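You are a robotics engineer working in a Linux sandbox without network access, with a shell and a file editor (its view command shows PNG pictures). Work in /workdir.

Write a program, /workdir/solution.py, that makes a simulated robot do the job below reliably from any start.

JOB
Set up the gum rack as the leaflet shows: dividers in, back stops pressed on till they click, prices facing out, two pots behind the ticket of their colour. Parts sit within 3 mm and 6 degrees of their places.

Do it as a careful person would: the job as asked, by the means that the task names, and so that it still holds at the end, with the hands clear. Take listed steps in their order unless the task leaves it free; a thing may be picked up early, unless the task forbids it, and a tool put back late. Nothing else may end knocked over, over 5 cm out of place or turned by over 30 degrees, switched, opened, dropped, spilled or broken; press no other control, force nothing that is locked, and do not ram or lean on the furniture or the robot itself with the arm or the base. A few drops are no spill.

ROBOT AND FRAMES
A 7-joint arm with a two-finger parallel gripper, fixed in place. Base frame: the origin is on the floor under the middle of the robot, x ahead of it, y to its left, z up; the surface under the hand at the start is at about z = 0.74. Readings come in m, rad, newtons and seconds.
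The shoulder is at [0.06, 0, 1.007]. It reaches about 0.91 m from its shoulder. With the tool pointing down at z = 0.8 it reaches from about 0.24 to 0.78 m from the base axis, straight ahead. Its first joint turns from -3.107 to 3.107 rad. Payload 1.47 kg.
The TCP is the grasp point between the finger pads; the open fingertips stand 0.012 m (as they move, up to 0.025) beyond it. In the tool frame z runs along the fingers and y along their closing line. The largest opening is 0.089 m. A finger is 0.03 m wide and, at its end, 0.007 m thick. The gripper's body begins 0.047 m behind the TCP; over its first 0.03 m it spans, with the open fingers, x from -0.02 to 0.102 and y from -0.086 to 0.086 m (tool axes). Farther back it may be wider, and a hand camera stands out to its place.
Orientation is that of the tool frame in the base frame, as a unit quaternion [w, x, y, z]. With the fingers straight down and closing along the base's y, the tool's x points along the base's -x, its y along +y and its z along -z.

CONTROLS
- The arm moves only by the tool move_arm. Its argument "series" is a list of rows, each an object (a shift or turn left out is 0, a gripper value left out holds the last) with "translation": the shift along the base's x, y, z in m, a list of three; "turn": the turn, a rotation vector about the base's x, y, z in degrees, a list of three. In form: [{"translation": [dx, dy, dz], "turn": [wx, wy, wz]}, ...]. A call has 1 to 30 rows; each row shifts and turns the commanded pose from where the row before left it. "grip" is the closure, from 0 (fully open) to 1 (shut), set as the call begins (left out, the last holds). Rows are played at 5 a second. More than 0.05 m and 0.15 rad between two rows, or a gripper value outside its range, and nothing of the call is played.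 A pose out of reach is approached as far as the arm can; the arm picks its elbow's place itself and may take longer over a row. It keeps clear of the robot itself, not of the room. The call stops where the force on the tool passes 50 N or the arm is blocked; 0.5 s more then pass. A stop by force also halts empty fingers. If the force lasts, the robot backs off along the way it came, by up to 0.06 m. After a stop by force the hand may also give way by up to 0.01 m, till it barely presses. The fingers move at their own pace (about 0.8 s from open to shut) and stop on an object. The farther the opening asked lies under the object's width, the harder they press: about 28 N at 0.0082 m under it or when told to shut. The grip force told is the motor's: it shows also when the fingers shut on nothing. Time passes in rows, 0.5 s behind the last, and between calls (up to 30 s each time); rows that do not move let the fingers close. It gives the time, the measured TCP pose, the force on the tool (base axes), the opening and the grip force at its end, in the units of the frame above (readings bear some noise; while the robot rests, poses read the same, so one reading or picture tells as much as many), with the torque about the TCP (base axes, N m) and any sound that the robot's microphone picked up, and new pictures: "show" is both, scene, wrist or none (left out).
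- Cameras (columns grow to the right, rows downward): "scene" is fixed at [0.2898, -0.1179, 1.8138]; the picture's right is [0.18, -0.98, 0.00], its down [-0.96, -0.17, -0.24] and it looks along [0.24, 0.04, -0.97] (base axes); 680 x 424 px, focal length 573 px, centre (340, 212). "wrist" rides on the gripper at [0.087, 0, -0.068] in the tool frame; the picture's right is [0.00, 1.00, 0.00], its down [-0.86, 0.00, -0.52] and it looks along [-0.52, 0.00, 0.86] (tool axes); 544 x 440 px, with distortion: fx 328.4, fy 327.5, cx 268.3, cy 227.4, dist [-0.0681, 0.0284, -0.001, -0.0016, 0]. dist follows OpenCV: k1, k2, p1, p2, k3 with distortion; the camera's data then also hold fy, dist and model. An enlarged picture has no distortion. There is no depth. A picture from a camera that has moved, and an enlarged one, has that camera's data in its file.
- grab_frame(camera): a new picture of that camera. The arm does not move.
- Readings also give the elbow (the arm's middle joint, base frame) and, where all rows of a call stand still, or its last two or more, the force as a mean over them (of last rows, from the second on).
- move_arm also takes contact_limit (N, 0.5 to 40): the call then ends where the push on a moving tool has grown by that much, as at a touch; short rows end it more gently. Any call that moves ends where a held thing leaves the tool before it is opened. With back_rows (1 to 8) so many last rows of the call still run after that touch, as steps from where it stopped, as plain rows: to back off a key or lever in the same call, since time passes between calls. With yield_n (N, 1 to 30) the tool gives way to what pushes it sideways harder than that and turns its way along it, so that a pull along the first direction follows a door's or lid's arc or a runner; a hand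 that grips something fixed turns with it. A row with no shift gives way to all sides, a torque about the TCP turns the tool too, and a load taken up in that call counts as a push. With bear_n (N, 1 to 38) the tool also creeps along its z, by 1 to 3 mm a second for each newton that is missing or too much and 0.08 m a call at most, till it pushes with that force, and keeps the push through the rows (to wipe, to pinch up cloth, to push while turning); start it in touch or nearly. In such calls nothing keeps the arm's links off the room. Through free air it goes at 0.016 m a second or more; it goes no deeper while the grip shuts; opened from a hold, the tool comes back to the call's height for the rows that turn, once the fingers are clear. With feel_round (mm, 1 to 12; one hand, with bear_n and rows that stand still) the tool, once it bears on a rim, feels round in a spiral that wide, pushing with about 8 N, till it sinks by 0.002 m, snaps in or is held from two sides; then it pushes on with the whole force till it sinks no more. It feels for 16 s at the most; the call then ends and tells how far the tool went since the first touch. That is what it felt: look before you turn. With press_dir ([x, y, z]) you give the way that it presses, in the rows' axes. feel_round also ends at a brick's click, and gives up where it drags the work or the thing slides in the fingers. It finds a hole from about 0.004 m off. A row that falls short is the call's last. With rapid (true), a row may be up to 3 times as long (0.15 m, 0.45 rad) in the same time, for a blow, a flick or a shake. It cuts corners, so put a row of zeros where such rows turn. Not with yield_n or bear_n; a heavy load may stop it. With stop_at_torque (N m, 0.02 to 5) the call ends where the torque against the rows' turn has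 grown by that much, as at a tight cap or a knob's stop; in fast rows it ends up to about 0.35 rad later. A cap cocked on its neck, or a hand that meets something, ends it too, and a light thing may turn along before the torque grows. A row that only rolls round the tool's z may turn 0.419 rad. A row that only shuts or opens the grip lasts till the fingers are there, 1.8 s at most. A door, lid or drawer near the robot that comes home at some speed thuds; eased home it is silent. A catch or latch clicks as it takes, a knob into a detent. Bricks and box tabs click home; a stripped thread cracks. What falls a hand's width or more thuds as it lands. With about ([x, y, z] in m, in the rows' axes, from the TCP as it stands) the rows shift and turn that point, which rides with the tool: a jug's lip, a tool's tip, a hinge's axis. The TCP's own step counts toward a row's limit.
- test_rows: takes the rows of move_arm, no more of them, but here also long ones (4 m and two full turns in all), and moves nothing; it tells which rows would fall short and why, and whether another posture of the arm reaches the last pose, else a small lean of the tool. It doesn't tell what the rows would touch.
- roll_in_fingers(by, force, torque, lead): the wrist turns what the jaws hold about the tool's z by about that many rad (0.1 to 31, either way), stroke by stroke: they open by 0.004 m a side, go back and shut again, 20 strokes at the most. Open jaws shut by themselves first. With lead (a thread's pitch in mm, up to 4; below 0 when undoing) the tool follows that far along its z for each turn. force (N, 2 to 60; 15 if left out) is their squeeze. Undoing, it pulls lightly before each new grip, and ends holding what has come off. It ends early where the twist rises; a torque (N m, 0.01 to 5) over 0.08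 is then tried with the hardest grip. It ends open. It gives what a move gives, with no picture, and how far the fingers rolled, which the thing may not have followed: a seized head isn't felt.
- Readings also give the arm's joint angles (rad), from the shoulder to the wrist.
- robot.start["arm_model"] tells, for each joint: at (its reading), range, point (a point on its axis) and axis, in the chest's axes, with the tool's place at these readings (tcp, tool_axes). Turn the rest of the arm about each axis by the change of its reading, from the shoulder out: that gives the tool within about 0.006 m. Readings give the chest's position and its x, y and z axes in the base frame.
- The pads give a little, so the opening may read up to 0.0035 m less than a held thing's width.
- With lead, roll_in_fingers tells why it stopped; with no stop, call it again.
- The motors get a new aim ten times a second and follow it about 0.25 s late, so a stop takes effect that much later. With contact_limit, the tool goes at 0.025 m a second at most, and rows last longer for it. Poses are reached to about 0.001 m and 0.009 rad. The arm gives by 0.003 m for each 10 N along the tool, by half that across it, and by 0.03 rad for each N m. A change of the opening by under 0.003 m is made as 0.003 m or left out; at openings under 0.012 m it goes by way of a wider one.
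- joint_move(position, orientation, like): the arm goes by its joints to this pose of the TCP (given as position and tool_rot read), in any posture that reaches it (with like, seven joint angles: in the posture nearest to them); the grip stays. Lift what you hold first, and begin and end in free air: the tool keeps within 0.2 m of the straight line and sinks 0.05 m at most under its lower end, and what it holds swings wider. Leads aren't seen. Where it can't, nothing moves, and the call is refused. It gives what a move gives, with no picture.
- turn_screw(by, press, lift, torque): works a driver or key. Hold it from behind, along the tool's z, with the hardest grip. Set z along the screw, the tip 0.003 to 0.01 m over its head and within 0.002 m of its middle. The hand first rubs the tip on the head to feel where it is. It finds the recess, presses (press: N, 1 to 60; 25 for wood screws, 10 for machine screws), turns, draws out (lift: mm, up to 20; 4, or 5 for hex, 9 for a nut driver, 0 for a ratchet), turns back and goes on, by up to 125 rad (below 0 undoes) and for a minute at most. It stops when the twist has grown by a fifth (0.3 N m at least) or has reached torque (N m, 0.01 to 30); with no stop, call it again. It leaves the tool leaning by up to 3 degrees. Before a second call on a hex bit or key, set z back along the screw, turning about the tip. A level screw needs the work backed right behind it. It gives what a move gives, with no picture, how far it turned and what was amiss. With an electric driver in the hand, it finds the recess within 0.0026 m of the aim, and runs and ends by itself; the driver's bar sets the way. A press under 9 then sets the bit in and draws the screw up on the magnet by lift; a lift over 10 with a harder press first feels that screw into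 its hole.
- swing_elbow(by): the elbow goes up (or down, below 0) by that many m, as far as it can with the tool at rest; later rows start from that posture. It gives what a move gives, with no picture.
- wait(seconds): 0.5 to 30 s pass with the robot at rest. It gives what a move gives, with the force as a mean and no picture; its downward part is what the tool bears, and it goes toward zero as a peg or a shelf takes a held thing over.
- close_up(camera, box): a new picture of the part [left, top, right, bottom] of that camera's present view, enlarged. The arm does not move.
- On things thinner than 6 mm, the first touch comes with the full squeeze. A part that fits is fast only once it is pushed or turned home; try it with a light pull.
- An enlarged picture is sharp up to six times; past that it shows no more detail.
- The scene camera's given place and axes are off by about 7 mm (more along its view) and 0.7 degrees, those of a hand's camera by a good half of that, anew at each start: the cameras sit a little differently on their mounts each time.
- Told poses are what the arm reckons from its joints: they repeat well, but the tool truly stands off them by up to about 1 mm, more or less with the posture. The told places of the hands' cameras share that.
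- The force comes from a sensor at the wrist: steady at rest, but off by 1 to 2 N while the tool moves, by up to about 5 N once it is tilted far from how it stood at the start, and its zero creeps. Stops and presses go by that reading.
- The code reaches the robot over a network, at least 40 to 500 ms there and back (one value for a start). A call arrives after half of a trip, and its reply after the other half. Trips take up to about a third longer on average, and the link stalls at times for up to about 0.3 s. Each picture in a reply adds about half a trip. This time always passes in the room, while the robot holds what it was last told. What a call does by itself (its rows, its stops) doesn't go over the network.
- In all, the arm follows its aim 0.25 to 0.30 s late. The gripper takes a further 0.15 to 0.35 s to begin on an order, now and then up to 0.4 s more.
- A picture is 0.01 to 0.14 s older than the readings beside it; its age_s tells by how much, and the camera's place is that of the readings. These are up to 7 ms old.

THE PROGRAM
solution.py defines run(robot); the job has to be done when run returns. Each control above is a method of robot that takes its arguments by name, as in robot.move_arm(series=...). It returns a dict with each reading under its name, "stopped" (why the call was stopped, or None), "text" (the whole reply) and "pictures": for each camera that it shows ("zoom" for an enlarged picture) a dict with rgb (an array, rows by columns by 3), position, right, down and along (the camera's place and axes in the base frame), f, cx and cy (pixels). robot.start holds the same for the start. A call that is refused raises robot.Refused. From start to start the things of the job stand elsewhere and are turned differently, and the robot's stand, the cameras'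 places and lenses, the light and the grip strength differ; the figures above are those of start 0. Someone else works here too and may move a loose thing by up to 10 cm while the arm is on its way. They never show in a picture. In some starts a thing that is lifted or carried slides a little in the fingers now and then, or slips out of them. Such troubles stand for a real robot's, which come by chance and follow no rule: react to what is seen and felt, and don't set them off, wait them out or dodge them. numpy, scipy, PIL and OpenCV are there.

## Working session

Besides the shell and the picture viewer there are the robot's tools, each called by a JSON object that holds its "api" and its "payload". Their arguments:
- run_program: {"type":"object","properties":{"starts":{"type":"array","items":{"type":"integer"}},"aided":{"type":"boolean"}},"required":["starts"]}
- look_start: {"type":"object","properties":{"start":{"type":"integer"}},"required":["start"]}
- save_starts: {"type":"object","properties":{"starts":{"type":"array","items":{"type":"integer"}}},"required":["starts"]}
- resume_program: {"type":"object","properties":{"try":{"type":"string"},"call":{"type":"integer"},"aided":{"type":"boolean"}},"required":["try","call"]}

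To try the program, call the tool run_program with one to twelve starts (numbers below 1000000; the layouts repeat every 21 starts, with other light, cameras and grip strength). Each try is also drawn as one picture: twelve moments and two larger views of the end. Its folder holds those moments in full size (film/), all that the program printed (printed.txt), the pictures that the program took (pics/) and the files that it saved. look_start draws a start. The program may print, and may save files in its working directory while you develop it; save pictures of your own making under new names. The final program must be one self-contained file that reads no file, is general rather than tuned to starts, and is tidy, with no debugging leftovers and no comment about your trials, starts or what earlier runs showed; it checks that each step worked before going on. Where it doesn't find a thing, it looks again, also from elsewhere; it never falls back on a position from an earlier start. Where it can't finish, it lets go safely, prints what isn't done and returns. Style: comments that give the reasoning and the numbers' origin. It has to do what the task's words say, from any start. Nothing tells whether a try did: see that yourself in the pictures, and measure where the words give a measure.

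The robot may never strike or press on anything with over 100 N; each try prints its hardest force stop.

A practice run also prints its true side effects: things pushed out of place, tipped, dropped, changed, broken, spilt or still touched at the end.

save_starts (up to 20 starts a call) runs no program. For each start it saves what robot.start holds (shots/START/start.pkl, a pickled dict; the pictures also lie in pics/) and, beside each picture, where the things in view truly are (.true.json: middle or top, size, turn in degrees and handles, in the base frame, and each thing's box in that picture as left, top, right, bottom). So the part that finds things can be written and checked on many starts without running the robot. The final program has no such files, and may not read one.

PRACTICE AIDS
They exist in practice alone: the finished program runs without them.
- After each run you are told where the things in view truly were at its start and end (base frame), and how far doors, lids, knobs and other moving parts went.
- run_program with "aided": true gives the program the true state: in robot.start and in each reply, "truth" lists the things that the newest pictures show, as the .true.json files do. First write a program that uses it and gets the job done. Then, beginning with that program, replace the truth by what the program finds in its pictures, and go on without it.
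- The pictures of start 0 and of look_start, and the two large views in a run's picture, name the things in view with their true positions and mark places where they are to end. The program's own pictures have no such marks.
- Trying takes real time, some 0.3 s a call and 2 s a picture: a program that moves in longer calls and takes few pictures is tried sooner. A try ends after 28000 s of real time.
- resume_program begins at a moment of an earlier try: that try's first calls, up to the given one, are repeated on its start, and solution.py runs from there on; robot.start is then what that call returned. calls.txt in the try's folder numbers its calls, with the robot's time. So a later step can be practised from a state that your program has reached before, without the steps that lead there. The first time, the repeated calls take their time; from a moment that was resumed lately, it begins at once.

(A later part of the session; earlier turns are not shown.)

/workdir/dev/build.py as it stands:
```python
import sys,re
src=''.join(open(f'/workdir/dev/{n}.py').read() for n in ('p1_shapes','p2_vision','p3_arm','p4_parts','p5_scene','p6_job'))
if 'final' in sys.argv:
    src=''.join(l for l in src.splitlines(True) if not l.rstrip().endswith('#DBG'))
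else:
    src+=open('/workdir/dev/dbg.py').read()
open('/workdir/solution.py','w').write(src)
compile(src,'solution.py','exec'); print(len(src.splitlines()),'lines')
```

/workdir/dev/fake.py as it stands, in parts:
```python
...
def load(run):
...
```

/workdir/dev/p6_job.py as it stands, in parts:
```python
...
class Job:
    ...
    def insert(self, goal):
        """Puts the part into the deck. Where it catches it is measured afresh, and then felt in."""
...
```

{"api": "run_program", "payload": {"starts": [11,12,13,14,15], "aided": false}}

```text
start 11: the program ran to its end; ended at 946 s after 632 calls; force stops 0; side effects: none; picture: runs/025_start11/film.png
truly, at the start (base frame, m): lane deck middle [0.458, 0.03, 0.752], turned 108.0 degrees; lane divider middle [0.547, 0.319, 0.772], turned -92.0 degrees; lane divider middle [0.545, 0.285, 0.772], turned -92.0 degrees; lane divider middle [0.544, 0.251, 0.772], turned -92.0 degrees; lane divider middle [0.543, 0.217, 0.772], turned -92.0 degrees; mint price ticket middle [0.637, 0.403, 0.774], turned -93.0 degrees; mint gum pot middle [0.671, -0.38, 0.78], turned -11.0 degrees; mint gum pot middle [0.516, -0.15, 0.78], turned -22.0 degrees; peach price ticket middle [0.685, 0.4, 0.774], turned -93.0 degrees; peach gum pot middle [0.7, -0.077, 0.78], turned 48.0 degrees; peach gum pot middle [0.456, -0.337, 0.78], turned 19.0 degrees; blueberry price ticket middle [0.589, 0.405, 0.774], turned -93.0 degrees; blueberry gum pot middle [0.629, -0.272, 0.78], turned 14.0 degrees; blueberry gum pot middle [0.422, -0.206, 0.78], turned 43.0 degrees; back stop middle [0.452, 0.507, 0.771], turned -120.0 degrees; back stop middle [0.645, 0.517, 0.771], turned -74.0 degrees
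truly, at the end (base frame, m): lane deck middle [0.458, 0.031, 0.752], turned 108.0 degrees; lane divider middle [0.427, 0.118, 0.773], turned -72.0 degrees; lane divider middle [0.447, 0.059, 0.773], turned -72.0 degrees; lane divider middle [0.466, 0.002, 0.773], turned -72.0 degrees; lane divider middle [0.485, -0.058, 0.773], turned -72.0 degrees; mint price ticket middle [0.561, 0.0, 0.775], turned 108.0 degrees; mint gum pot middle [0.522, -0.014, 0.792], turned 37.0 degrees; mint gum pot middle [0.473, -0.029, 0.792], turned 12.0 degrees; peach price ticket middle [0.542, 0.059, 0.775], turned 108.0 degrees; peach gum pot middle [0.503, 0.045, 0.792], turned 67.0 degrees; peach gum pot middle [0.454, 0.029, 0.792], turned 82.0 degrees; blueberry price ticket middle [0.522, 0.118, 0.775], turned 108.0 degrees; blueberry gum pot middle [0.483, 0.104, 0.792], turned 62.0 degrees; blueberry gum pot middle [0.433, 0.088, 0.792], turned 93.0 degrees; back stop middle [0.427, -0.045, 0.782], turned 108.0 degrees; back stop middle [0.389, 0.073, 0.782], turned 108.0 degrees
The rack is set up.

start 12: the program ran to its end; ended at 1892 s after 881 calls; force stops 0; side effects: none; picture: runs/025_start12/film.png
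truly, at the start (base frame, m): lane deck middle [0.655, -0.016, 0.752], turned 101.0 degrees; lane divider middle [0.672, 0.242, 0.772], turned -90.0 degrees; lane divider middle [0.673, 0.208, 0.772], turned -90.0 degrees; lane divider middle [0.673, 0.174, 0.772], turned -90.0 degrees; lane divider middle [0.673, 0.14, 0.772], turned -90.0 degrees; mint price ticket middle [0.502, 0.339, 0.774], turned -104.0 degrees; mint gum pot middle [0.526, -0.454, 0.78], turned 6.0 degrees; mint gum pot middle [0.478, -0.139, 0.78], turned -107.0 degrees; peach price ticket middle [0.549, 0.328, 0.774], turned -104.0 degrees; peach gum pot middle [0.626, -0.221, 0.78], turned 35.0 degrees; peach gum pot middle [0.428, -0.288, 0.78], turned -39.0 degrees; blueberry price ticket middle [0.456, 0.35, 0.774], turned -104.0 degrees; blueberry gum pot middle [0.668, -0.329, 0.78], turned 15.0 degrees; blueberry gum pot middle [0.508, -0.324, 0.78], turned -6.0 degrees; back stop middle [0.484, 0.443, 0.771], turned -65.0 degrees; back stop middle [0.771, 0.382, 0.771], turned -69.0 degrees
truly, at the end (base frame, m): lane deck middle [0.654, -0.016, 0.752], turned 100.0 degrees; lane divider middle [0.635, 0.075, 0.773], turned -80.0 degrees; lane divider middle [0.647, 0.015, 0.773], turned -80.0 degrees; lane divider middle [0.658, -0.047, 0.773], turned -80.0 degrees; lane divider middle [0.669, -0.108, 0.773], turned -80.0 degrees; mint price ticket middle [0.751, -0.061, 0.775], turned 100.0 degrees; mint gum pot middle [0.711, -0.069, 0.792], turned 59.0 degrees; mint gum pot middle [0.66, -0.078, 0.792], turned -81.0 degrees; peach price ticket middle [0.739, 0.0, 0.775], turned 100.0 degrees; peach gum pot middle [0.699, -0.007, 0.792], turned 59.0 degrees; peach gum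 pot middle [0.648, -0.017, 0.792], turned 16.0 degrees; blueberry price ticket middle [0.728, 0.06, 0.775], turned 100.0 degrees; blueberry gum pot middle [0.689, 0.054, 0.792], turned 55.0 degrees; blueberry gum pot middle [0.637, 0.045, 0.792], turned 35.0 degrees; back stop middle [0.613, -0.086, 0.782], turned 100.0 degrees; back stop middle [0.602, -0.025, 0.782], turned 100.0 degrees
The rack is set up.

start 13: the program ran to its end; ended at 2627 s after 1004 calls; force stops 0; side effects: none; picture: runs/025_start13/film.png
truly, at the start (base frame, m): lane deck middle [0.473, -0.059, 0.752], turned 12.0 degrees; lane divider middle [0.648, 0.216, 0.772], turned -93.0 degrees; lane divider middle [0.646, 0.183, 0.772], turned -93.0 degrees; lane divider middle [0.644, 0.149, 0.772], turned -93.0 degrees; lane divider middle [0.642, 0.115, 0.772], turned -93.0 degrees; mint price ticket middle [0.583, 0.301, 0.774], turned -95.0 degrees; mint gum pot middle [0.664, -0.503, 0.78], turned -37.0 degrees; mint gum pot middle [0.424, -0.249, 0.78], turned 3.0 degrees; peach price ticket middle [0.631, 0.297, 0.774], turned -95.0 degrees; peach gum pot middle [0.528, -0.232, 0.78], turned 38.0 degrees; peach gum pot middle [0.418, -0.447, 0.78], turned -25.0 degrees; blueberry price ticket middle [0.535, 0.305, 0.774], turned -95.0 degrees; blueberry gum pot middle [0.61, -0.386, 0.78], turned 60.0 degrees; blueberry gum pot middle [0.615, -0.288, 0.78], turned 33.0 degrees; back stop middle [0.4, 0.304, 0.771], turned -109.0 degrees; back stop middle [0.741, 0.36, 0.771], turned -123.0 degrees
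truly, at the end (base frame, m): lane deck middle [0.476, -0.059, 0.752], turned 14.0 degrees; lane divider middle [0.565, -0.034, 0.773], turned 14.0 degrees; lane divider middle [0.504, -0.05, 0.773], turned 14.0 degrees; lane divider middle [0.444, -0.065, 0.773], turned 14.0 degrees; lane divider middle [0.386, -0.079, 0.773], turned 14.0 degrees; mint price ticket middle [0.438, -0.159, 0.775], turned 14.0 degrees; mint gum pot middle [0.427, -0.119, 0.792], turned -68.0 degrees; mint gum pot middle [0.415, -0.069, 0.792], turned -44.0 degrees; peach price ticket middle [0.497, -0.144, 0.775], turned 14.0 degrees; peach gum pot middle [0.475, -0.054, 0.792], turned -10.0 degrees; peach gum pot middle [0.488, -0.104, 0.792], turned -55.0 degrees; blueberry price ticket middle [0.558, -0.129, 0.775], turned 14.0 degrees; blueberry gum pot middle [0.547, -0.088, 0.792], turned -167.0 degrees; blueberry gum pot middle [0.534, -0.038, 0.792], turned -13.0 degrees; back stop middle [0.403, -0.023, 0.782], turned 15.0 degrees; back stop middle [0.523, 0.007, 0.782], turned 14.0 degrees
Not done: mint ticket, peach ticket, blueberry ticket, mint pot, peach pot, blueberry pot, mint pot, peach pot, blueberry pot (it does not stay in its place).

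start 14: the program ran to its end; ended at 1129 s after 633 calls; force stops 0; side effects: none; picture: runs/025_start14/film.png
truly, at the start (base frame, m): lane deck middle [0.547, -0.059, 0.752], turned -86.0 degrees; lane divider middle [0.63, 0.212, 0.772], turned -85.0 degrees; lane divider middle [0.633, 0.178, 0.772], turned -85.0 degrees; lane divider middle [0.636, 0.144, 0.772], turned -85.0 degrees; lane divider middle [0.638, 0.111, 0.772], turned -85.0 degrees; mint price ticket middle [0.605, 0.298, 0.774], turned -82.0 degrees; mint gum pot middle [0.693, -0.43, 0.78], turned -116.0 degrees; mint gum pot middle [0.431, -0.255, 0.78], turned -48.0 degrees; peach price ticket middle [0.653, 0.304, 0.774], turned -82.0 degrees; peach gum pot middle [0.68, -0.24, 0.78], turned -9.0 degrees; peach gum pot middle [0.42, -0.434, 0.78], turned -127.0 degrees; blueberry price ticket middle [0.558, 0.291, 0.774], turned -82.0 degrees; blueberry gum pot middle [0.645, -0.343, 0.78], turned 76.0 degrees; blueberry gum pot middle [0.564, -0.279, 0.78], turned 14.0 degrees; back stop middle [0.39, 0.258, 0.771], turned -87.0 degrees; back stop middle [0.744, 0.301, 0.771], turned -114.0 degrees
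truly, at the end (base frame, m): lane deck middle [0.544, -0.059, 0.752], turned -86.0 degrees; lane divider middle [0.552, -0.152, 0.773], turned -86.0 degrees; lane divider middle [0.549, -0.09, 0.773], turned -86.0 degrees; lane divider middle [0.544, -0.03, 0.773], turned -86.0 degrees; lane divider middle [0.54, 0.033, 0.773], turned -86.0 degrees; mint price ticket middle [0.452, -0.004, 0.775], turned -86.0 degrees; mint gum pot middle [0.494, 0.0, 0.792], turned -81.0 degrees; mint gum pot middle [0.546, 0.003, 0.792], turned -6.0 degrees; peach price ticket middle [0.456, -0.066, 0.775], turned -86.0 degrees; peach gum pot middle [0.499, -0.062, 0.792], turned 11.0 degrees; peach gum pot middle [0.551, -0.058, 0.792], turned -78.0 degrees; blueberry price ticket middle [0.461, -0.127, 0.775], turned -86.0 degrees; blueberry gum pot middle [0.503, -0.124, 0.792], turned 105.0 degrees; blueberry gum pot middle [0.555, -0.121, 0.792], turned 48.0 degrees; back stop middle [0.592, 0.006, 0.782], turned -85.0 degrees; back stop middle [0.601, -0.118, 0.782], turned -86.0 degrees
The rack is set up.

start 15: the program ran to its end; ended at 906 s after 563 calls; force stops 0; side effects: none; picture: runs/025_start15/film.png
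truly, at the start (base frame, m): lane deck middle [0.634, 0.007, 0.752], turned 1.0 degrees; lane divider middle [0.628, 0.266, 0.772], turned -88.0 degrees; lane divider middle [0.629, 0.232, 0.772], turned -88.0 degrees; lane divider middle [0.63, 0.198, 0.772], turned -88.0 degrees; lane divider middle [0.631, 0.164, 0.772], turned -88.0 degrees; mint price ticket middle [0.573, 0.354, 0.774], turned -91.0 degrees; mint gum pot middle [0.755, -0.403, 0.78], turned -70.0 degrees; mint gum pot middle [0.646, -0.151, 0.78], turned -40.0 degrees; peach price ticket middle [0.621, 0.354, 0.774], turned -91.0 degrees; peach gum pot middle [0.531, -0.202, 0.78], turned 20.0 degrees; peach gum pot middle [0.517, -0.39, 0.78], turned 28.0 degrees; blueberry price ticket middle [0.525, 0.355, 0.774], turned -91.0 degrees; blueberry gum pot middle [0.682, -0.316, 0.78], turned 52.0 degrees; blueberry gum pot middle [0.405, -0.233, 0.78], turned 19.0 degrees; back stop middle [0.422, 0.331, 0.771], turned -106.0 degrees; back stop middle [0.767, 0.404, 0.771], turned -117.0 degrees
truly, at the end (base frame, m): lane deck middle [0.634, 0.007, 0.752], turned 1.0 degrees; lane divider middle [0.726, 0.012, 0.773], turned 1.0 degrees; lane divider middle [0.664, 0.01, 0.773], turned 1.0 degrees; lane divider middle [0.602, 0.009, 0.773], turned 1.0 degrees; lane divider middle [0.541, 0.008, 0.773], turned 1.0 degrees; mint price ticket middle [0.574, -0.081, 0.775], turned 1.0 degrees; mint gum pot middle [0.574, -0.039, 0.792], turned -129.0 degrees; mint gum pot middle [0.572, 0.013, 0.792], turned 66.0 degrees; peach price ticket middle [0.637, -0.08, 0.775], turned 2.0 degrees; peach gum pot middle [0.634, 0.013, 0.792], turned -39.0 degrees; peach gum pot middle [0.636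, -0.039, 0.792], turned -16.0 degrees; blueberry price ticket middle [0.698, -0.079, 0.775], turned 1.0 degrees; blueberry gum pot middle [0.697, -0.037, 0.792], turned -8.0 degrees; blueberry gum pot middle [0.697, 0.014, 0.792], turned -39.0 degrees; back stop middle [0.571, 0.059, 0.782], turned 1.0 degrees; back stop middle [0.695, 0.062, 0.782], turned 1.0 degrees
The rack is set up.
```

View /workdir/runs/025_start13/film.png

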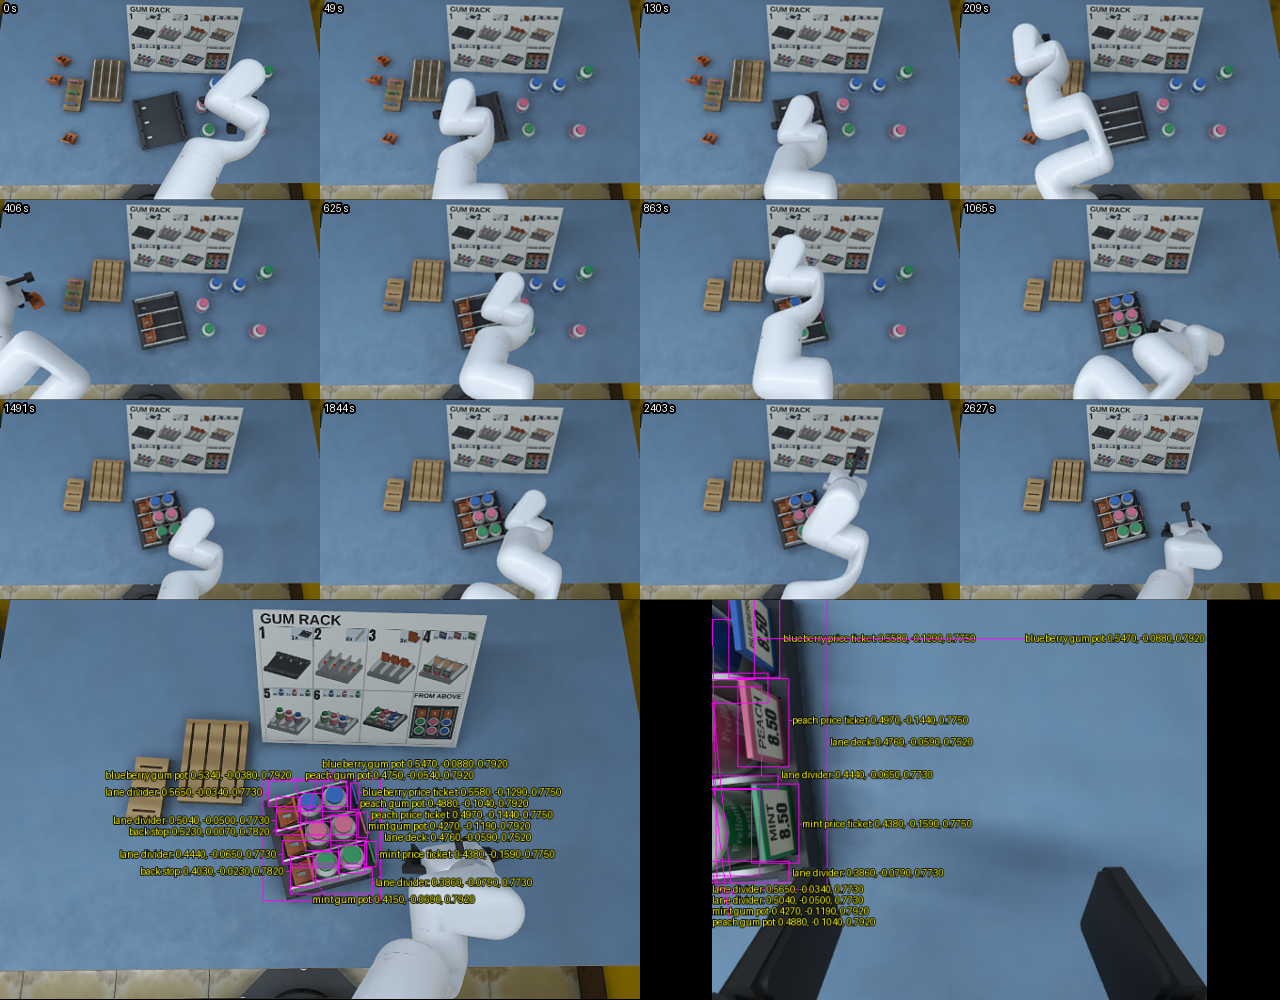

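```bash
cd /workdir; ls runs/025_start13 | head; ls runs/025_start13/pics | wc -l; cat runs/025_start13/printed.txt; head -5 runs/025_start13/calls.txt | cut -c1-250; echo; sed -n 640,720p runs/025_start13/calls.txt | cut -c1-170; cat dev/dbg.py | head -120
```

```text
calls.txt
film
film.png
pics
printed.txt
solution.py
466
Not done: mint ticket, peach ticket, blueberry ticket, mint pot, peach pot, blueberry pot, mint pot, peach pot, blueberry pot (it does not stay in its place).
1 3.8 s joint_move
2 6.0 s move_arm
3 7.3 s move_arm
4 7.6 s close_up
5 10.3 s move_arm

640 1376.1 s joint_move
641 1376.5 s grab_frame
642 1378.8 s move_arm
643 1379.2 s grab_frame
644 1383.7 s move_arm
645 1384.1 s grab_frame
646 1391.2 s move_arm
647 1392.3 s move_arm
648 1393.8 s joint_move
649 1394.2 s grab_frame
650 1403.0 s move_arm
651 1404.4 s joint_move
652 1404.8 s grab_frame
653 1416.6 s move_arm
654 1422.3 s move_arm
655 1425.4 s move_arm
656 1428.4 s move_arm
657 1429.8 s move_arm
658 1431.8 s move_arm
659 1433.5 s move_arm
660 1435.4 s move_arm
661 1436.9 s move_arm
662 1439.0 s move_arm
663 1443.6 s move_arm
664 1443.9 s grab_frame
665 1445.9 s move_arm
666 1446.3 s grab_frame
667 1450.6 s move_arm
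668 1451.0 s grab_frame
669 1458.1 s move_arm
670 1459.2 s move_arm
671 1460.9 s joint_move
672 1461.3 s grab_frame
673 1470.1 s move_arm
674 1471.5 s joint_move
675 1471.8 s grab_frame
676 1486.2 s move_arm
677 1491.3 s move_arm
678 1494.3 s move_arm
679 1497.4 s move_arm
680 1498.7 s move_arm
681 1500.9 s move_arm
682 1502.6 s move_arm
683 1504.6 s move_arm
684 1506.1 s move_arm
685 1508.2 s move_arm
686 1512.5 s move_arm
687 1513.9 s joint_move
688 1514.3 s grab_frame
689 1516.3 s move_arm
690 1517.7 s joint_move
691 1518.1 s grab_frame
692 1522.6 s move_arm
693 1523.0 s grab_frame
694 1530.1 s move_arm
695 1531.2 s move_arm
696 1532.7 s joint_move
697 1533.0 s grab_frame
698 1541.9 s move_arm
699 1543.4 s joint_move
700 1543.8 s grab_frame
701 1563.7 s move_arm
702 1566.3 s move_arm
703 1569.0 s move_arm
704 1571.7 s move_arm
705 1578.4 s move_arm
706 1585.4 s move_arm
707 1590.3 s move_arm
708 1592.2 s move_arm
709 1593.9 s move_arm
710 1596.0 s move_arm
711 1598.0 s move_arm
712 1598.3 s grab_frame
713 1600.7 s move_arm
714 1601.1 s grab_frame
715 1605.4 s move_arm
716 1606.8 s joint_move
717 1607.2 s grab_frame
718 1614.4 s move_arm
719 1615.5 s move_arm
720 1617.2 s swing_elbow


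DROPS = {}  # {"divider": (0, 0.8), "ticket": (0, 0.8), "stop": (0, 0.6), "pot": (0, 0.4)}
DROPSEED = 0
FAKE = False
DROPMAX = 4
ONLY = {}
DROPTILT = 0
DBG = {"n": 0, "save": False, "log": None, "tag": ""}
def log(*a):
    def f(v):
        if isinstance(v, np.ndarray) and v.shape == (4, 4):
            u = untwist(v); return "<" + " ".join(f"{x*1e3:.1f}" for x in u[:3]) + "|" + " ".join(f"{x/DEG:.1f}" for x in u[3:]) + ">"
        if isinstance(v, np.ndarray): return "[" + " ".join(f"{x:.2f}" for x in v.ravel()) + "]"
        if isinstance(v, (float, np.floating)): return f"{v:.2f}"
        return str(v)
    s = " ".join(f(v) for v in a)
    if DBG["log"] is None: print(s)
    else: DBG["log"].write(s + "\n"); DBG["log"].flush()
def dbg_fit(sights, x, agreement):
    DBG["n"] += 1
    if DBG["log"] is not None or DBG["save"]:
        log("   fit", DBG["n"], x[:6] * 1e3, "agree", agreement, [len(s.points) for s in sights])
    if DBG["save"]:
        ims = []
        for s in sights:
            im = (255 * (s.view.rgb[:, :, ::-1] / 255) ** 0.7).astype(np.uint8); im = cv2.copyMakeBorder(im, 0, 600, 0, 0, 0)[:446].copy()
            ok = s.clear & (np.abs(s.misses(x)) < max(1.0, 0.3 * MM * s.scale))
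            for u, o in zip(s.view.pixels(apply(s.place(x), s.points)), ok):
                cv2.circle(im, tuple(np.round(u).astype(int).tolist()), 1, (0, 255, 0) if o else (0, 0, 255), -1)
            ims.append(im)
        cv2.imwrite(f"{DBG['tag']}fit{DBG['n']:03d}.jpg", np.hstack(ims), [1, 80])
def dbg_start(robot):
    DBG["log"] = open("log.txt", "w"); DBG["save"] = True; DBG["truth"] = []; DBG["deck"] = None
def dbg_reply(arm, reply):
    DBG["time"] = reply.get("time")
    if DBG["log"] is None: return
    t = reply.get("text", "")
    extra = {k: v for k, v in reply.items() if k not in ('stopped','text','time','position','tool_rot','contact_force','mean force','ft_torque','gripper_width','grip_force','joint angles','elbow','pictures','truth','stops so far','arm_model','chest position','chest axes') and 'joints allow' not in k}
    log("      t", reply.get("time"), np.array(reply["position"]) * 1e3, "w", reply["gripper_width"] * 1e3, "F", np.array(reply["contact_force"]), "j", np.array(reply["joint angles"]), reply.get("stopped") or "", extra or "")
def dbg_truth(reply):
    if reply.get("truth") is not None: DBG["truth"] = [t for t in reply["truth"] if isinstance(t, dict)]
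def dbg_near(kind, frame):
    h = max(p.corners[:, 2].max() + p.radius for p in kind.shape if p.corners is not None)
    c = apply(frame, (0, 0, h / 2)); key = kind.name.split()[-1]
    ts = [t for t in DBG.get("truth", []) if key in t["name"]]
    if not ts: return None
    t = min(ts, key=lambda t: norm(np.array(t["centre"]) - c))
    return (np.array(t["centre"]) - c) @ frame[:3, :3] * 1e3, t["yaw"], round(yaw_of(frame) / DEG, 1), t.get("tilt")
def dbg_cmp(kind, frame):
    r = dbg_near(kind, frame)
    if r: log("    truth-est", *r)
def dbg_seat(kind, seat):
    d = [t for t in DBG.get("truth", []) if t["name"] == "lane deck"]
    if d:
        r = dbg_near(kind, flat(*d[0]["centre"][:2], 0.74, d[0]["yaw"] * DEG) @ seat)
        if r: log("    truth-seat", *r)
def dbg_dump(kind, views, anchor, arm, scene, grip):
    if not DBG.get("dump", True): return
    import pickle
    DBG["k"] = DBG.get("k", 0) + 1
    pics = [dict(v.picture, rgb=cv2.imencode(".png", v.picture["rgb"])[1]) for v in views]
    pickle.dump(dict(name=kind.name, pics=pics, tool=arm.tool, w=arm.opening, mount=arm.mount, gain=[v.gain for v in views], anchor=anchor, pinch=grip.pinch, things=dbg_things(scene), truth=DBG["truth"]), open(f"held{DBG['k']:03d}.pkl", "wb"))
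def dbg_things(scene):
    shapes = [DECK, DIVIDER, BACK_STOP, DIVIDER_STAND, TICKET_STAND, *TICKETS.values(), *POTS.values()]
    return [([s is shape for s in shapes].index(True), p) for shape, p in scene.things()]
def dbg_shot(arm, tag):
    DBG["shot"] = DBG.get("shot", 0) + 1
    r = arm.robot.grab_frame(camera="wrist"); dbg_truth(r)
    log("  SHOT", tag, DBG["shot"], [(t["name"], t["centre"], t["yaw"], t.get("tilt")) for t in DBG["truth"] if norm(np.array(t["centre"]) - arm.tool[:3, 3]) < 0.07])
    cv2.imwrite(f"shot{DBG['shot']:03d}.jpg", r["pictures"]["wrist"]["rgb"][:, :, ::-1])
def dbg_stray(scene, kind, centre, known, views):
    import pickle
    DBG["s"] = DBG.get("s", 0) + 1
    pics = [dict(v.picture, rgb=cv2.imencode(".png", v.picture["rgb"])[1]) for v in views]
    shapes = [DECK, DIVIDER, BACK_STOP, DIVIDER_STAND, TICKET_STAND, *TICKETS.values(), *POTS.values()]
    index = lambda shape: [s is shape for s in shapes].index(True)
    pickle.dump(dict(name=kind.name, pics=pics, tools=[v.tool for v in views], w=scene.arm.opening, mount=scene.arm.mount, gain=[v.gain for v in views], centre=centre, level=scene.arm.level,
                     leaflet=scene.arm.leaflet, things=[(index(s), p) for s, p in scene.things()], truth=DBG["truth"]), open(f"stray{DBG['s']:03d}.pkl", "wb"))
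    if views: cv2.imwrite(f"stray{DBG['s']:03d}.jpg", np.hstack([v.rgb[:, :, ::-1] for v in views]))
def dbg_drop(job, goal):
    """Forced drops for testing: DROPS maps the number of a take to how it is dropped."""
    DBG["takes"] = DBG.get("takes", 0) + 1
    key = job.kind.name.split()[-1]
    done = DBG.setdefault("dropped", {}).setdefault(key, [])
    if key not in DROPS or job.goal in done or len(done) >= DROPMAX or job.last is None: return
    DBG["count" + key] = DBG.get("count" + key, 0) + 1
    rng = np.random.default_rng(int(abs(job.arm.tool[0, 3]) * 1e5) + DROPSEED + DBG["takes"])
    if DROPMAX == 1 and rng.random() > 0.5 and DBG["count" + key] < 3: return
    done.append(job.goal)
    arm = job.arm
    a, b = arm.aloft(arm.tool), arm.aloft(job.over(goal, 0))
    t = rng.uniform(*np.sqrt(DROPS[key])) ** 2
    mid = a.copy(); mid[:3, 3] = a[:3, 3] * (1 - t) + b[:3, 3] * t
    mid = arm.within_reach(mid)
    if DROPTILT: mid = pose(mid[:3, 3]) @ tipped(*rng.uniform(-DROPTILT, DROPTILT, 2)) @ pose(axes=mid[:3, :3])
    job.traces = [goal] + job.traces[-1:]
    arm.follow([a, arm.aloft(mid)])
    log("FORCED DROP", key, t, arm.tool)
    arm.load = []
    step = np.r_[unit(b[:3, 3] - a[:3, 3]) * 0.012, 0, 0, 0]
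    arm.play([step] * 4, grip=float(1 - (arm.opening + 0.012) / FULL_OPENING))
    raise Slipped("forced")
def dbg_steps(steps):
    if not ONLY: return steps
    return [s for k, n in ONLY.items() for s in [s for s in steps if s[0].name.split()[-1] == k][:n]]
def dbg_fake(job, part):
    if not FAKE: return part
    seen = DBG.setdefault("faked", [])
    if job.goal in seen: return part
    seen.append(job.goal); scene = job.scene; n = len(seen)
    rng = np.random.default_rng(int(abs(part[0, 3]) * 1e5) + n)
    holder = job.kind.source if is_flat(job.kind) and n % 2 else THE_DECK
    old = scene.frame(holder); a = rng.uniform(1.6, 4.7); d = rng.uniform(0.01, 0.1)
    new = flat(d * np.cos(a), d * np.sin(a)) @ old @ tipped(z=rng.uniform(-20, 20))
    scene.spots[holder] = [new]
    log("FORCED FAKE", holder.name, d * 1e3)
    if n == 9:
        real = job.put
        def put(goal):
```

```bash
cd /workdir/dev && python3 build.py && cd .. && wc -l solution.py; cat dev/ev.sh; cat dev/mont.py; ls runs/025_start13/pics | sed -n 300,340p | tr '\n' ' '; awk '$2>980 && $2<1200' runs/025_start13/calls.txt | awk '{printf "%s:%s:%s ", $1,$2,substr($4,1,5)}'
```

```text
2409 lines
2409 solution.py
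#!/bin/bash
for d in "$@"; do echo "== $d"; grep -n '^PUSH\|^DRAG\|^FOUND\|^put\|TROUBLE\|^take\|FORCED\|DONE\|gripped' $d/log.txt | sed 's/blueberry/bb/; s/back stop/stop/; s/-0\.0/0/g; s/\.0\b//g; s/\.00\b//g' | cut -c1-${W:-150}; done
import sys
from PIL import Image, ImageDraw
def mont(files,cols,out='/tmp/m.png',scale=1.0,gamma=1.0):
    ims=[Image.open(f).convert('RGB') for f in files]
    ims=[i.resize((int(i.width*scale),int(i.height*scale)),Image.LANCZOS).point(lambda v:255*(v/255)**gamma) for i in ims]
    w=max(i.width for i in ims);h=max(i.height for i in ims)
    W=Image.new('RGB',(w*cols,h*((len(ims)+cols-1)//cols)))
    for k,i in enumerate(ims):
        ImageDraw.Draw(i).text((3,3),files[k].split('/')[-1],fill=(255,255,0))
        W.paste(i,((k%cols)*w,(k//cols)*h))
    W.save(out)
if __name__=='__main__':
    mont(sys.argv[5:],int(sys.argv[1]),sys.argv[2],float(sys.argv[3]),float(sys.argv[4]))
583_wrist.png 585_wrist.json 585_wrist.png 588_wrist.json 588_wrist.png 591_wrist.json 591_wrist.png 604_wrist.json 604_wrist.png 606_wrist.json 606_wrist.png 608_wrist.json 608_wrist.png 612_wrist.json 612_wrist.png 615_wrist.json 615_wrist.png 629_wrist.json 629_wrist.png 631_wrist.json 631_wrist.png 633_wrist.json 633_wrist.png 637_wrist.json 637_wrist.png 640_wrist.json 640_wrist.png 653_wrist.json 653_wrist.png 655_wrist.json 655_wrist.png 658_wrist.json 658_wrist.png 662_wrist.json 662_wrist.png 665_wrist.json 665_wrist.png 678_wrist.json 678_wrist.png 680_wrist.json 680_wrist.png 507:980.1:move_ 508:983.0:move_ 509:984.5:move_ 510:986.4:move_ 511:991.7:move_ 512:992.1:grab_ 513:992.7:close 514:996.0:move_ 515:996.4:grab_ 516:997.0:close 517:1000.7:move_ 518:1004.6:move_ 519:1006.8:move_ 520:1008.3:move_ 521:1010.2:move_ 522:1011.6:move_ 523:1013.5:move_ 524:1017.2:move_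 525:1018.7:joint 526:1019.1:grab_ 527:1023.4:move_ 528:1023.8:grab_ 529:1030.5:move_ 530:1032.0:joint 531:1032.3:grab_ 532:1038.6:move_ 533:1040.0:joint 534:1040.4:grab_ 535:1049.7:move_ 536:1053.5:move_ 537:1054.8:swing 538:1058.3:move_ 539:1063.3:move_ 540:1065.2:move_ 541:1066.7:move_ 542:1068.7:move_ 543:1073.4:move_ 544:1074.8:swing 545:1076.5:joint 546:1076.9:grab_ 547:1079.2:move_ 548:1079.6:grab_ 549:1083.9:move_ 550:1084.3:grab_ 551:1091.5:move_ 552:1092.6:move_ 553:1094.1:joint 554:1094.5:grab_ 555:1102.9:move_ 556:1104.3:joint 557:1104.7:grab_ 558:1113.7:move_ 559:1116.4:move_ 560:1119.0:move_ 561:1122.0:move_ 562:1128.7:move_ 563:1135.7:move_ 564:1140.6:move_ 565:1142.5:move_ 566:1144.2:move_ 567:1146.3:move_ 568:1148.5:move_ 569:1149.9:joint 570:1150.3:grab_ 571:1152.5:move_ 572:1152.8:grab_ 573:1157.4:move_ 574:1157.8:grab_ 575:1164.9:move_ 576:1166.0:move_ 577:1167.5:joint 578:1167.9:grab_ 579:1176.9:move_ 580:1178.3:joint 581:1178.7:grab_ 582:1191.7:move_ 583:1194.6:move_ 584:1197.5:move_ 
```

{"api": "run_program", "payload": {"starts": [13,12], "aided": true}}

```text
start 13: the program ran to its end; ended at 1093 s after 562 calls; force stops 0; side effects: none; picture: runs/026_start13/film.png
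truly, at the start (base frame, m): lane deck middle [0.473, -0.059, 0.752], turned 12.0 degrees; lane divider middle [0.648, 0.216, 0.772], turned -93.0 degrees; lane divider middle [0.646, 0.183, 0.772], turned -93.0 degrees; lane divider middle [0.644, 0.149, 0.772], turned -93.0 degrees; lane divider middle [0.642, 0.115, 0.772], turned -93.0 degrees; mint price ticket middle [0.583, 0.301, 0.774], turned -95.0 degrees; mint gum pot middle [0.664, -0.503, 0.78], turned -37.0 degrees; mint gum pot middle [0.424, -0.249, 0.78], turned 3.0 degrees; peach price ticket middle [0.631, 0.297, 0.774], turned -95.0 degrees; peach gum pot middle [0.528, -0.232, 0.78], turned 38.0 degrees; peach gum pot middle [0.418, -0.447, 0.78], turned -25.0 degrees; blueberry price ticket middle [0.535, 0.305, 0.774], turned -95.0 degrees; blueberry gum pot middle [0.61, -0.386, 0.78], turned 60.0 degrees; blueberry gum pot middle [0.615, -0.288, 0.78], turned 33.0 degrees; back stop middle [0.4, 0.304, 0.771], turned -109.0 degrees; back stop middle [0.741, 0.36, 0.771], turned -123.0 degrees
truly, at the end (base frame, m): lane deck middle [0.472, -0.06, 0.752], turned 12.0 degrees; lane divider middle [0.563, -0.037, 0.773], turned 12.0 degrees; lane divider middle [0.502, -0.051, 0.773], turned 12.0 degrees; lane divider middle [0.44, -0.064, 0.773], turned 12.0 degrees; lane divider middle [0.38, -0.076, 0.773], turned 12.0 degrees; mint price ticket middle [0.43, -0.158, 0.775], turned 12.0 degrees; mint gum pot middle [0.421, -0.118, 0.792], turned -71.0 degrees; mint gum pot middle [0.411, -0.067, 0.792], turned -46.0 degrees; peach price ticket middle [0.49, -0.145, 0.775], turned 12.0 degrees; peach gum pot middle [0.471, -0.054, 0.792], turned -13.0 degrees; peach gum pot middle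 [0.481, -0.105, 0.792], turned -59.0 degrees; blueberry price ticket middle [0.551, -0.132, 0.775], turned 12.0 degrees; blueberry gum pot middle [0.542, -0.092, 0.792], turned 11.0 degrees; blueberry gum pot middle [0.532, -0.041, 0.792], turned -16.0 degrees; back stop middle [0.4, -0.021, 0.782], turned 13.0 degrees; back stop middle [0.521, 0.005, 0.782], turned 12.0 degrees
The rack is set up.

start 12: the program ran to its end; ended at 1274 s after 655 calls; force stops 0; side effects: none; picture: runs/026_start12/film.png
truly, at the start (base frame, m): lane deck middle [0.655, -0.016, 0.752], turned 101.0 degrees; lane divider middle [0.672, 0.242, 0.772], turned -90.0 degrees; lane divider middle [0.673, 0.208, 0.772], turned -90.0 degrees; lane divider middle [0.673, 0.174, 0.772], turned -90.0 degrees; lane divider middle [0.673, 0.14, 0.772], turned -90.0 degrees; mint price ticket middle [0.502, 0.339, 0.774], turned -104.0 degrees; mint gum pot middle [0.526, -0.454, 0.78], turned 6.0 degrees; mint gum pot middle [0.478, -0.139, 0.78], turned -107.0 degrees; peach price ticket middle [0.549, 0.328, 0.774], turned -104.0 degrees; peach gum pot middle [0.626, -0.221, 0.78], turned 35.0 degrees; peach gum pot middle [0.428, -0.288, 0.78], turned -39.0 degrees; blueberry price ticket middle [0.456, 0.35, 0.774], turned -104.0 degrees; blueberry gum pot middle [0.668, -0.329, 0.78], turned 15.0 degrees; blueberry gum pot middle [0.508, -0.324, 0.78], turned -6.0 degrees; back stop middle [0.484, 0.443, 0.771], turned -65.0 degrees; back stop middle [0.771, 0.382, 0.771], turned -69.0 degrees
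truly, at the end (base frame, m): lane deck middle [0.654, -0.015, 0.752], turned 101.0 degrees; lane divider middle [0.635, 0.076, 0.773], turned -79.0 degrees; lane divider middle [0.647, 0.015, 0.773], turned -79.0 degrees; lane divider middle [0.658, -0.045, 0.773], turned -79.0 degrees; lane divider middle [0.67, -0.107, 0.773], turned 101.0 degrees; mint price ticket middle [0.752, -0.059, 0.775], turned 101.0 degrees; mint gum pot middle [0.712, -0.067, 0.792], turned 58.0 degrees; mint gum pot middle [0.661, -0.076, 0.792], turned -82.0 degrees; peach price ticket middle [0.74, 0.002, 0.775], turned 101.0 degrees; peach gum pot middle [0.7, -0.006, 0.792], turned 60.0 degrees; peach gum pot middle [0.649, -0.016, 0.792], turned 16.0 degrees; blueberry price ticket middle [0.728, 0.063, 0.775], turned 101.0 degrees; blueberry gum pot middle [0.689, 0.056, 0.792], turned 56.0 degrees; blueberry gum pot middle [0.638, 0.046, 0.792], turned 36.0 degrees; back stop middle [0.614, -0.086, 0.782], turned 101.0 degrees; back stop middle [0.591, 0.036, 0.782], turned 101.0 degrees
slip divider [ 0.67  -0.108  0.844] 
The rack is set up.
```

```bash
cd /workdir/runs/025_start13/pics; ls | grep png | awk -F_ '$1>=480 && $1<=600' | tr '\n' ' '; echo; ls | grep png | head -20 | tr '\n' ' '; cat 583_wrist.json | head -c 900; echo; grep -c . ../calls.txt; grep -n "grab_frame\|close_up" ../calls.txt | wc -l; ls *.png | wc -l; grep -n "class View" -A12 /workdir/dev/p2_vision.py | grep DBG
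```

```text
483_wrist.png 484_zoom.png 486_wrist.png 487_zoom.png 498_wrist.png 501_wrist.png 505_wrist.png 511_wrist.png 512_zoom.png 514_wrist.png 515_zoom.png 528_wrist.png 531_wrist.png 535_wrist.png 542_wrist.png 543_zoom.png 545_wrist.png 546_zoom.png 556_wrist.png 558_wrist.png 562_wrist.png 568_wrist.png 569_zoom.png 571_wrist.png 572_zoom.png 583_wrist.png 585_wrist.png 588_wrist.png 591_wrist.png 
000_scene.png 000_wrist.png 005_zoom.png 009_wrist.png 012_wrist.png 016_wrist.png 020_wrist.png 023_zoom.png 025_zoom.png 029_zoom.png 031_wrist.png 037_wrist.png 045_wrist.png 046_zoom.png 049_wrist.png 050_zoom.png 063_wrist.png 065_wrist.png 070_wrist.png 078_wrist.png {"position": [0.6476, -0.0876, 1.0395], "right": [0.0734, -0.9973, 0.001], "down": [-0.8557, -0.0624, 0.5136], "along": [-0.5122, -0.0385, -0.858], "f": 328.4, "cx": 268.3, "cy": 227.4, "fy": 327.5, "dist": [-0.0681, 0.0284, -0.001, -0.0016, 0], "model": "radial", "age_s": 0.033}
1004
231
233
```

```bash
cd /workdir; W=150 bash dev/ev.sh runs/026_start13 | tail -22; grep -n "confirm\|seated\|FOUND" runs/026_start13/log.txt | tail -30 | cut -c1-200; grep -n "DBG" dev/p5_scene.py dev/p6_job.py | cut -c1-170
```

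```text
1384:DONE bb pot [-0.37 -0.56 -0.17 0.18 0.16 -0.50]
1394:take mint pot <665.5 -502.5 739.1|0 0 135> grip <4.6 0 88.2|0 -160 0> 34.60 0 lean 20.02
1406:  gripped 33.60
1409:put deck <421 -116.9 750.6|-0.1 -0.1 102> lean 20.01
1442:DONE mint pot [-0.43 -0.59 07 -0.37 1.19 0.65]
1454:take peach pot <418.9 -446.8 739.1|0 0 135> grip <0 0 89|0 180 0> 34.60 0 lean 0.04
1465:  gripped 34
1468:put deck <481.6 -103.6 750.4|0.1 -0.1 102> lean 0.24
1496:DONE peach pot [-0.66 -0.29 09 -1.26 -2.60 -2.21]
1505:take bb pot <609.9 -385.7 739.4|0 0 150> grip <0 0 89|0 180 0> 34.60 0 lean 0.01
1517:  gripped 34
1520:put deck <542 -90.9 750.9|0 -0.2 102.1> lean 0.13
1548:DONE bb pot [-0.57 06 -0.22 0.98 -0.18 -0.56]
1561:DONE mint ticket [0.63 03 -0.29 2.47 -1.85 3.37]
1573:DONE peach ticket [0.91 01 -0.26 -2.39 0.49 -3.35]
1586:DONE bb ticket [1.09 04 0.07 -7.70 3.17 -4.60]
1594:DONE mint pot [-0.42 -0.93 -0.34 1.34 1.72 -0.45]
1603:DONE peach pot [-0.38 -0.54 -0.35 1.20 4.29 0.41]
1611:DONE bb pot [-0.38 -0.45 -0.26 0.62 0.76 -2.14]
1619:DONE mint pot [-0.50 -0.45 -0.15 0.21 2 0.53]
1627:DONE peach pot [-0.94 09 08 0.13 1.21 05]
1635:DONE bb pot [-0.71 -0.10 -0.15 -0.11 -0.35 -0.77]
461:  seated? 0.67 0.33
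506:  seated? 341.03 0.42
552:  seated? 0.41 3.38
888:  seated? 518.89 2.91
949:  seated? 0.77 2.52
1028:  seated? 498.02 1.06
1080:  seated? 0.47 0.80
1155:  seated? 465.65 1.35
1215:  seated? 1.01 1.16
1226:  seated? 182.92 0.03
1269:  seated? 0.91 0.17
1280:  seated? 187.68 0.04
1324:  seated? 0.89 0.15
1336:  seated? 261.51 0.03
1383:  seated? 0.69 0.13
1393:  seated? 456.73 0.02
1441:  seated? 0.73 0.10
1453:  seated? 349.08 0.04
1495:  seated? 0.82 0.30
1504:  seated? 302.80 0.01
1547:  seated? 0.63 0.05
1560:  seated? 0.73 0.17
1572:  seated? 0.95 0.09
1585:  seated? 1.10 0.49
1593:  seated? 1.11 0.06
1602:  seated? 0.75 0.11
1610:  seated? 0.64 0.09
1618:  seated? 0.69 0.05
1626:  seated? 0.95 0.11
1634:  seated? 0.75 0.08
dev/p5_scene.py:70:            log("  cand", sought.name, place, score, agreement)  #DBG
dev/p5_scene.py:102:            log("survey", sought.name, *[x for item in found[sought] for x in item])  #DBG
dev/p5_scene.py:116:                    log("  visit", sought.name, "MOVED" * int(apart(place, spot) > 0.015), apart(place, spot) / MM)  #DBG
dev/p5_scene.py:119:                log("  visit", sought.name, "GONE")  #DBG
dev/p5_scene.py:129:        log("  deck", place, agreement)  #DBG
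dev/p5_scene.py:143:            log("  slot", kind.name, part, agreement, shows_colour(view, kind, part))  #DBG
dev/p5_scene.py:179:            log("CONFIRM", kind.name, untwist(inv(self.pose_of(goal)) @ part) * 1e3, agreement, any(shows_colour(view, kind, part) for view in views))
dev/p5_scene.py:200:            log("HUNT", kind.name, azimuth, *[patch * 1e3 for patch in patches])  #DBG
dev/p5_scene.py:216:        dbg_stray(self, kind, centre, known, views)  #DBG
dev/p5_scene.py:229:            log("  attitude", part, score, agreement, heights(kind.shape, part)[0] / MM)  #DBG
dev/p5_scene.py:241:        log("  settled", level_part, level_agreement, agreement, heights(kind.shape, level_part)[0] / MM)  #DBG
dev/p5_scene.py:273:            log("leaflet", arm.leaflet, length, orders)  #DBG
dev/p5_scene.py:299:            log("fingers", agreement, behind, untwist(inv(arm.mount) @ mount) * 1e3)  #DBG
dev/p5_scene.py:332:            log("calibrated", x[:6] * 1e3, np.array([s.agreement(x) for s in sights]), deck @ twist(x[6:12]))  #DBG
dev/p5_scene.py:333:            dbg_fit(sights, x, 0)  #DBG
dev/p6_job.py:192:        log("  by rest", cost, len(options), option and option[1])  #DBG
dev/p6_job.py:287:        log("take", kind.name, pick.part, "grip", grip.tool, grip.width * 1e3, grip.roll / DEG, "lean", lean_of(pick.part @ grip.tool) / DEG)  #DBG
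dev/p6_job.py:298:        log("  hover", part, untwist(inv(pick.part) @ part) * 1e3, agreement)  #DBG
dev/p6_job.py:299:        dbg_cmp(kind, part)  #DBG
dev/p6_job.py:310:        log("  at grasp", step_between(arm.tool, goal) * 1e3, arm.joints)  #DBG
dev/p6_job.py:316:        log("  gripped", arm.opening * 1e3)  #DBG
dev/p6_job.py:336:            log("  lifted", arm.opening * 1e3, arm.stopped, arm.force)  #DBG
dev/p6_job.py:379:        log("  held", shift * 1e3, agreement)  #DBG
dev/p6_job.py:396:                log("  SLID", untwist(inv(about) @ part @ inv(start) @ about) * 1e3, agreement)  #DBG
dev/p6_job.py:408:        dbg_dump(self.kind, views, self.anchor, arm, self.scene, self.grip)  #DBG
dev/p6_job.py:410:        dbg_cmp(self.kind, part)  #DBG
dev/p6_job.py:432:                log("DECK MOVED?")  #DBG
dev/p6_job.py:453:            log("  line", costs[0], costs.min(), steps[costs.argmin()] / GRID)  #DBG
dev/p6_job.py:463:        log("  down", self.height(goal) * 1e3, self.arm.stopped, untwist(inv(self.scene.seat(goal)) @ self.foot(goal)) * 1e3)  #DBG
dev/p6_job.py:472:            log("  pressed", self.height(self.goal) * 1e3, force, arm.sounds)  #DBG
dev/p6_job.py:497:                        log("  felt", self.height(goal) * 1e3, arm.stopped, untwist(inv(self.scene.seat(goal)) @ self.foot(goal)) * 1e3)  #DBG
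dev/p6_job.py:510:        log("put", goal.holder and goal.holder.name, self.scene.pose_of(goal), "lean", lean_of(self.over(goal, 0)) / DEG)  #DBG
dev/p6_job.py:517:            dbg_shot(arm, "rest")  #DBG
dev/p6_job.py:533:        dbg_shot(arm, "dropped")  #DBG
dev/p6_job.py:535:        dbg_shot(arm, "stood")  #DBG
dev/p6_job.py:542:        log("DRAG" if grip is DRAGGING else "PUSH" if grip is PUSHING else "PUSH-NUDGE", self.kind.name, tool, shift * 1e3)  #DBG
dev/p6_job.py:553:            dbg_shot(arm, "push")  #DBG
dev/p6_job.py:560:            dbg_shot(arm, "drag")  #DBG
dev/p6_job.py:577:        log("TROUBLE SLIP", self.kind.name, self.last, self.arm.sounds)  #DBG
dev/p6_job.py:578:        print("slip", self.kind.name, self.last[:3, 3].round(3), self.arm.sounds)  #DBG
dev/p6_job.py:600:            log("FOUND", kind.name, part)  #DBG
dev/p6_job.py:601:            dbg_cmp(kind, part)  #DBG
dev/p6_job.py:613:        log("  seated?", miss * 1e3, tilt_of(part) / DEG)  #DBG
dev/p6_job.py:618:        part = dbg_fake(self, part)  #DBG
dev/p6_job.py:634:        dbg_drop(self, self.goal)  #DBG
dev/p6_job.py:654:                    log("DONE", kind.name, untwist(inv(self.scene.seat(goal)) @ part) * 1e3)  #DBG
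dev/p6_job.py:655:                    dbg_seat(kind, goal.seat)  #DBG
dev/p6_job.py:661:                log("TROUBLE", trouble)  #DBG
dev/p6_job.py:670:        if FAKE: scene.read_leaflet(scene.survey()[:0] + [fingers][:0] + [arm.look()]); scene.calibrate(fingers)  #DBG
dev/p6_job.py:692:    dbg_start(robot)  #DBG
dev/p6_job.py:696:        steps = dbg_steps(steps)  #DBG
```

```bash
cd /workdir/runs/025_start13; python3 - <<'E'
import glob,json,re
calls=[l.split() for l in open('calls.txt') if 'grab_frame' in l or 'close_up' in l]
pics=sorted(glob.glob('pics/*.png'),key=lambda p:int(re.findall(r'(\d+)_',p)[0]))[2:]
sel=[]
for c,p in zip(calls,pics):
    if 950<float(c[1])<1330:
        j=json.load(open(p[:-3]+'json')); print(c[0],c[1],p[5:],j['position'],j['along']); sel.append(p)
import sys; sys.path.insert(0,'/workdir/dev')
from mont import mont
i=[k for k,p in enumerate(sel) if 'zoom' not in p]
open('/tmp/sel.txt','w').write(' '.join(sel[k] for k in i))
E
```

```text
500 968.7 556_wrist.png [0.5872, -0.1041, 1.0395] [-0.5182, -0.0165, -0.8551]
502 972.7 558_wrist.png [0.6684, -0.4278, 1.101] [-0.2949, 0.2095, -0.9323]
506 978.5 562_wrist.png [0.6864, -0.4302, 0.9421] [-0.4481, 0.2583, -0.8559]
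512 992.1 568_wrist.png [0.5246, -0.0066, 1.0015] [0.1058, -0.5096, -0.8539]
513 992.7 569_zoom.png [0.5246, -0.0066, 1.0015] [0.1057, -0.5097, -0.8539]
515 996.4 571_wrist.png [0.5241, -0.0072, 0.9721] [0.1093, -0.5091, -0.8537]
516 997.0 572_zoom.png [0.5241, -0.0072, 0.9721] [0.1093, -0.5091, -0.8537]
526 1019.1 583_wrist.png [0.6476, -0.0876, 1.0395] [-0.5122, -0.0385, -0.858]
528 1023.8 585_wrist.png [0.4408, -0.2636, 1.0225] [-0.0603, 0.511, -0.8575]
531 1032.3 588_wrist.png [0.4206, -0.0535, 1.0222] [0.0617, -0.5166, -0.854]
534 1040.4 591_wrist.png [0.5523, -0.2104, 1.2046] [0.0478, -0.0181, -0.9987]
546 1076.9 604_wrist.png [0.6068, -0.3353, 1.0622] [-0.4413, 0.2718, -0.8552]
548 1079.6 606_wrist.png [0.5239, -0.1962, 1.012] [-0.475, 0.2006, -0.8568]
550 1084.3 608_wrist.png [0.4104, -0.0422, 1.0123] [0.065, -0.5123, -0.8564]
554 1094.5 612_wrist.png [0.335, -0.2171, 1.0115] [0.4099, 0.3166, -0.8554]
557 1104.7 615_wrist.png [0.5535, -0.207, 1.2039] [0.0453, -0.0202, -0.9988]
570 1150.3 629_wrist.png [0.6062, -0.3306, 1.0618] [-0.4392, 0.2647, -0.8586]
572 1152.8 631_wrist.png [0.5284, -0.196, 1.0128] [-0.4751, 0.1968, -0.8576]
574 1157.8 633_wrist.png [0.4146, -0.043, 1.0123] [0.0717, -0.5166, -0.8533]
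578 1167.9 637_wrist.png [0.3402, -0.2175, 1.0125] [0.4093, 0.3113, -0.8576]
581 1178.7 640_wrist.png [0.5522, -0.2128, 1.2057] [0.0408, -0.0226, -0.9989]
593 1213.8 653_wrist.png [0.5894, -0.2044, 1.0624] [-0.4819, 0.1855, -0.8564]
595 1216.2 655_wrist.png [0.5158, -0.1993, 1.0118] [-0.4757, 0.2026, -0.8559]
598 1222.6 658_wrist.png [0.4036, -0.0437, 1.0112] [0.0592, -0.5178, -0.8534]
602 1232.9 662_wrist.png [0.3255, -0.2178, 1.0108] [0.4176, 0.3075, -0.855]
605 1243.9 665_wrist.png [0.5504, -0.2129, 1.2045] [0.042, -0.0275, -0.9987]
617 1293.7 678_wrist.png [0.557, -0.3864, 1.0619] [-0.246, 0.4511, -0.8578]
619 1296.5 680_wrist.png [0.5211, -0.1898, 1.0115] [-0.4819, 0.191, -0.8551]
621 1301.2 682_wrist.png [0.4057, -0.0388, 1.0135] [0.0671, -0.5154, -0.8543]
625 1311.5 686_wrist.png [0.3305, -0.2138, 1.0133] [0.4119, 0.3175, -0.8541]
628 1322.2 689_wrist.png [0.553, -0.2068, 1.2048] [0.0411, -0.0225, -0.9989]
```

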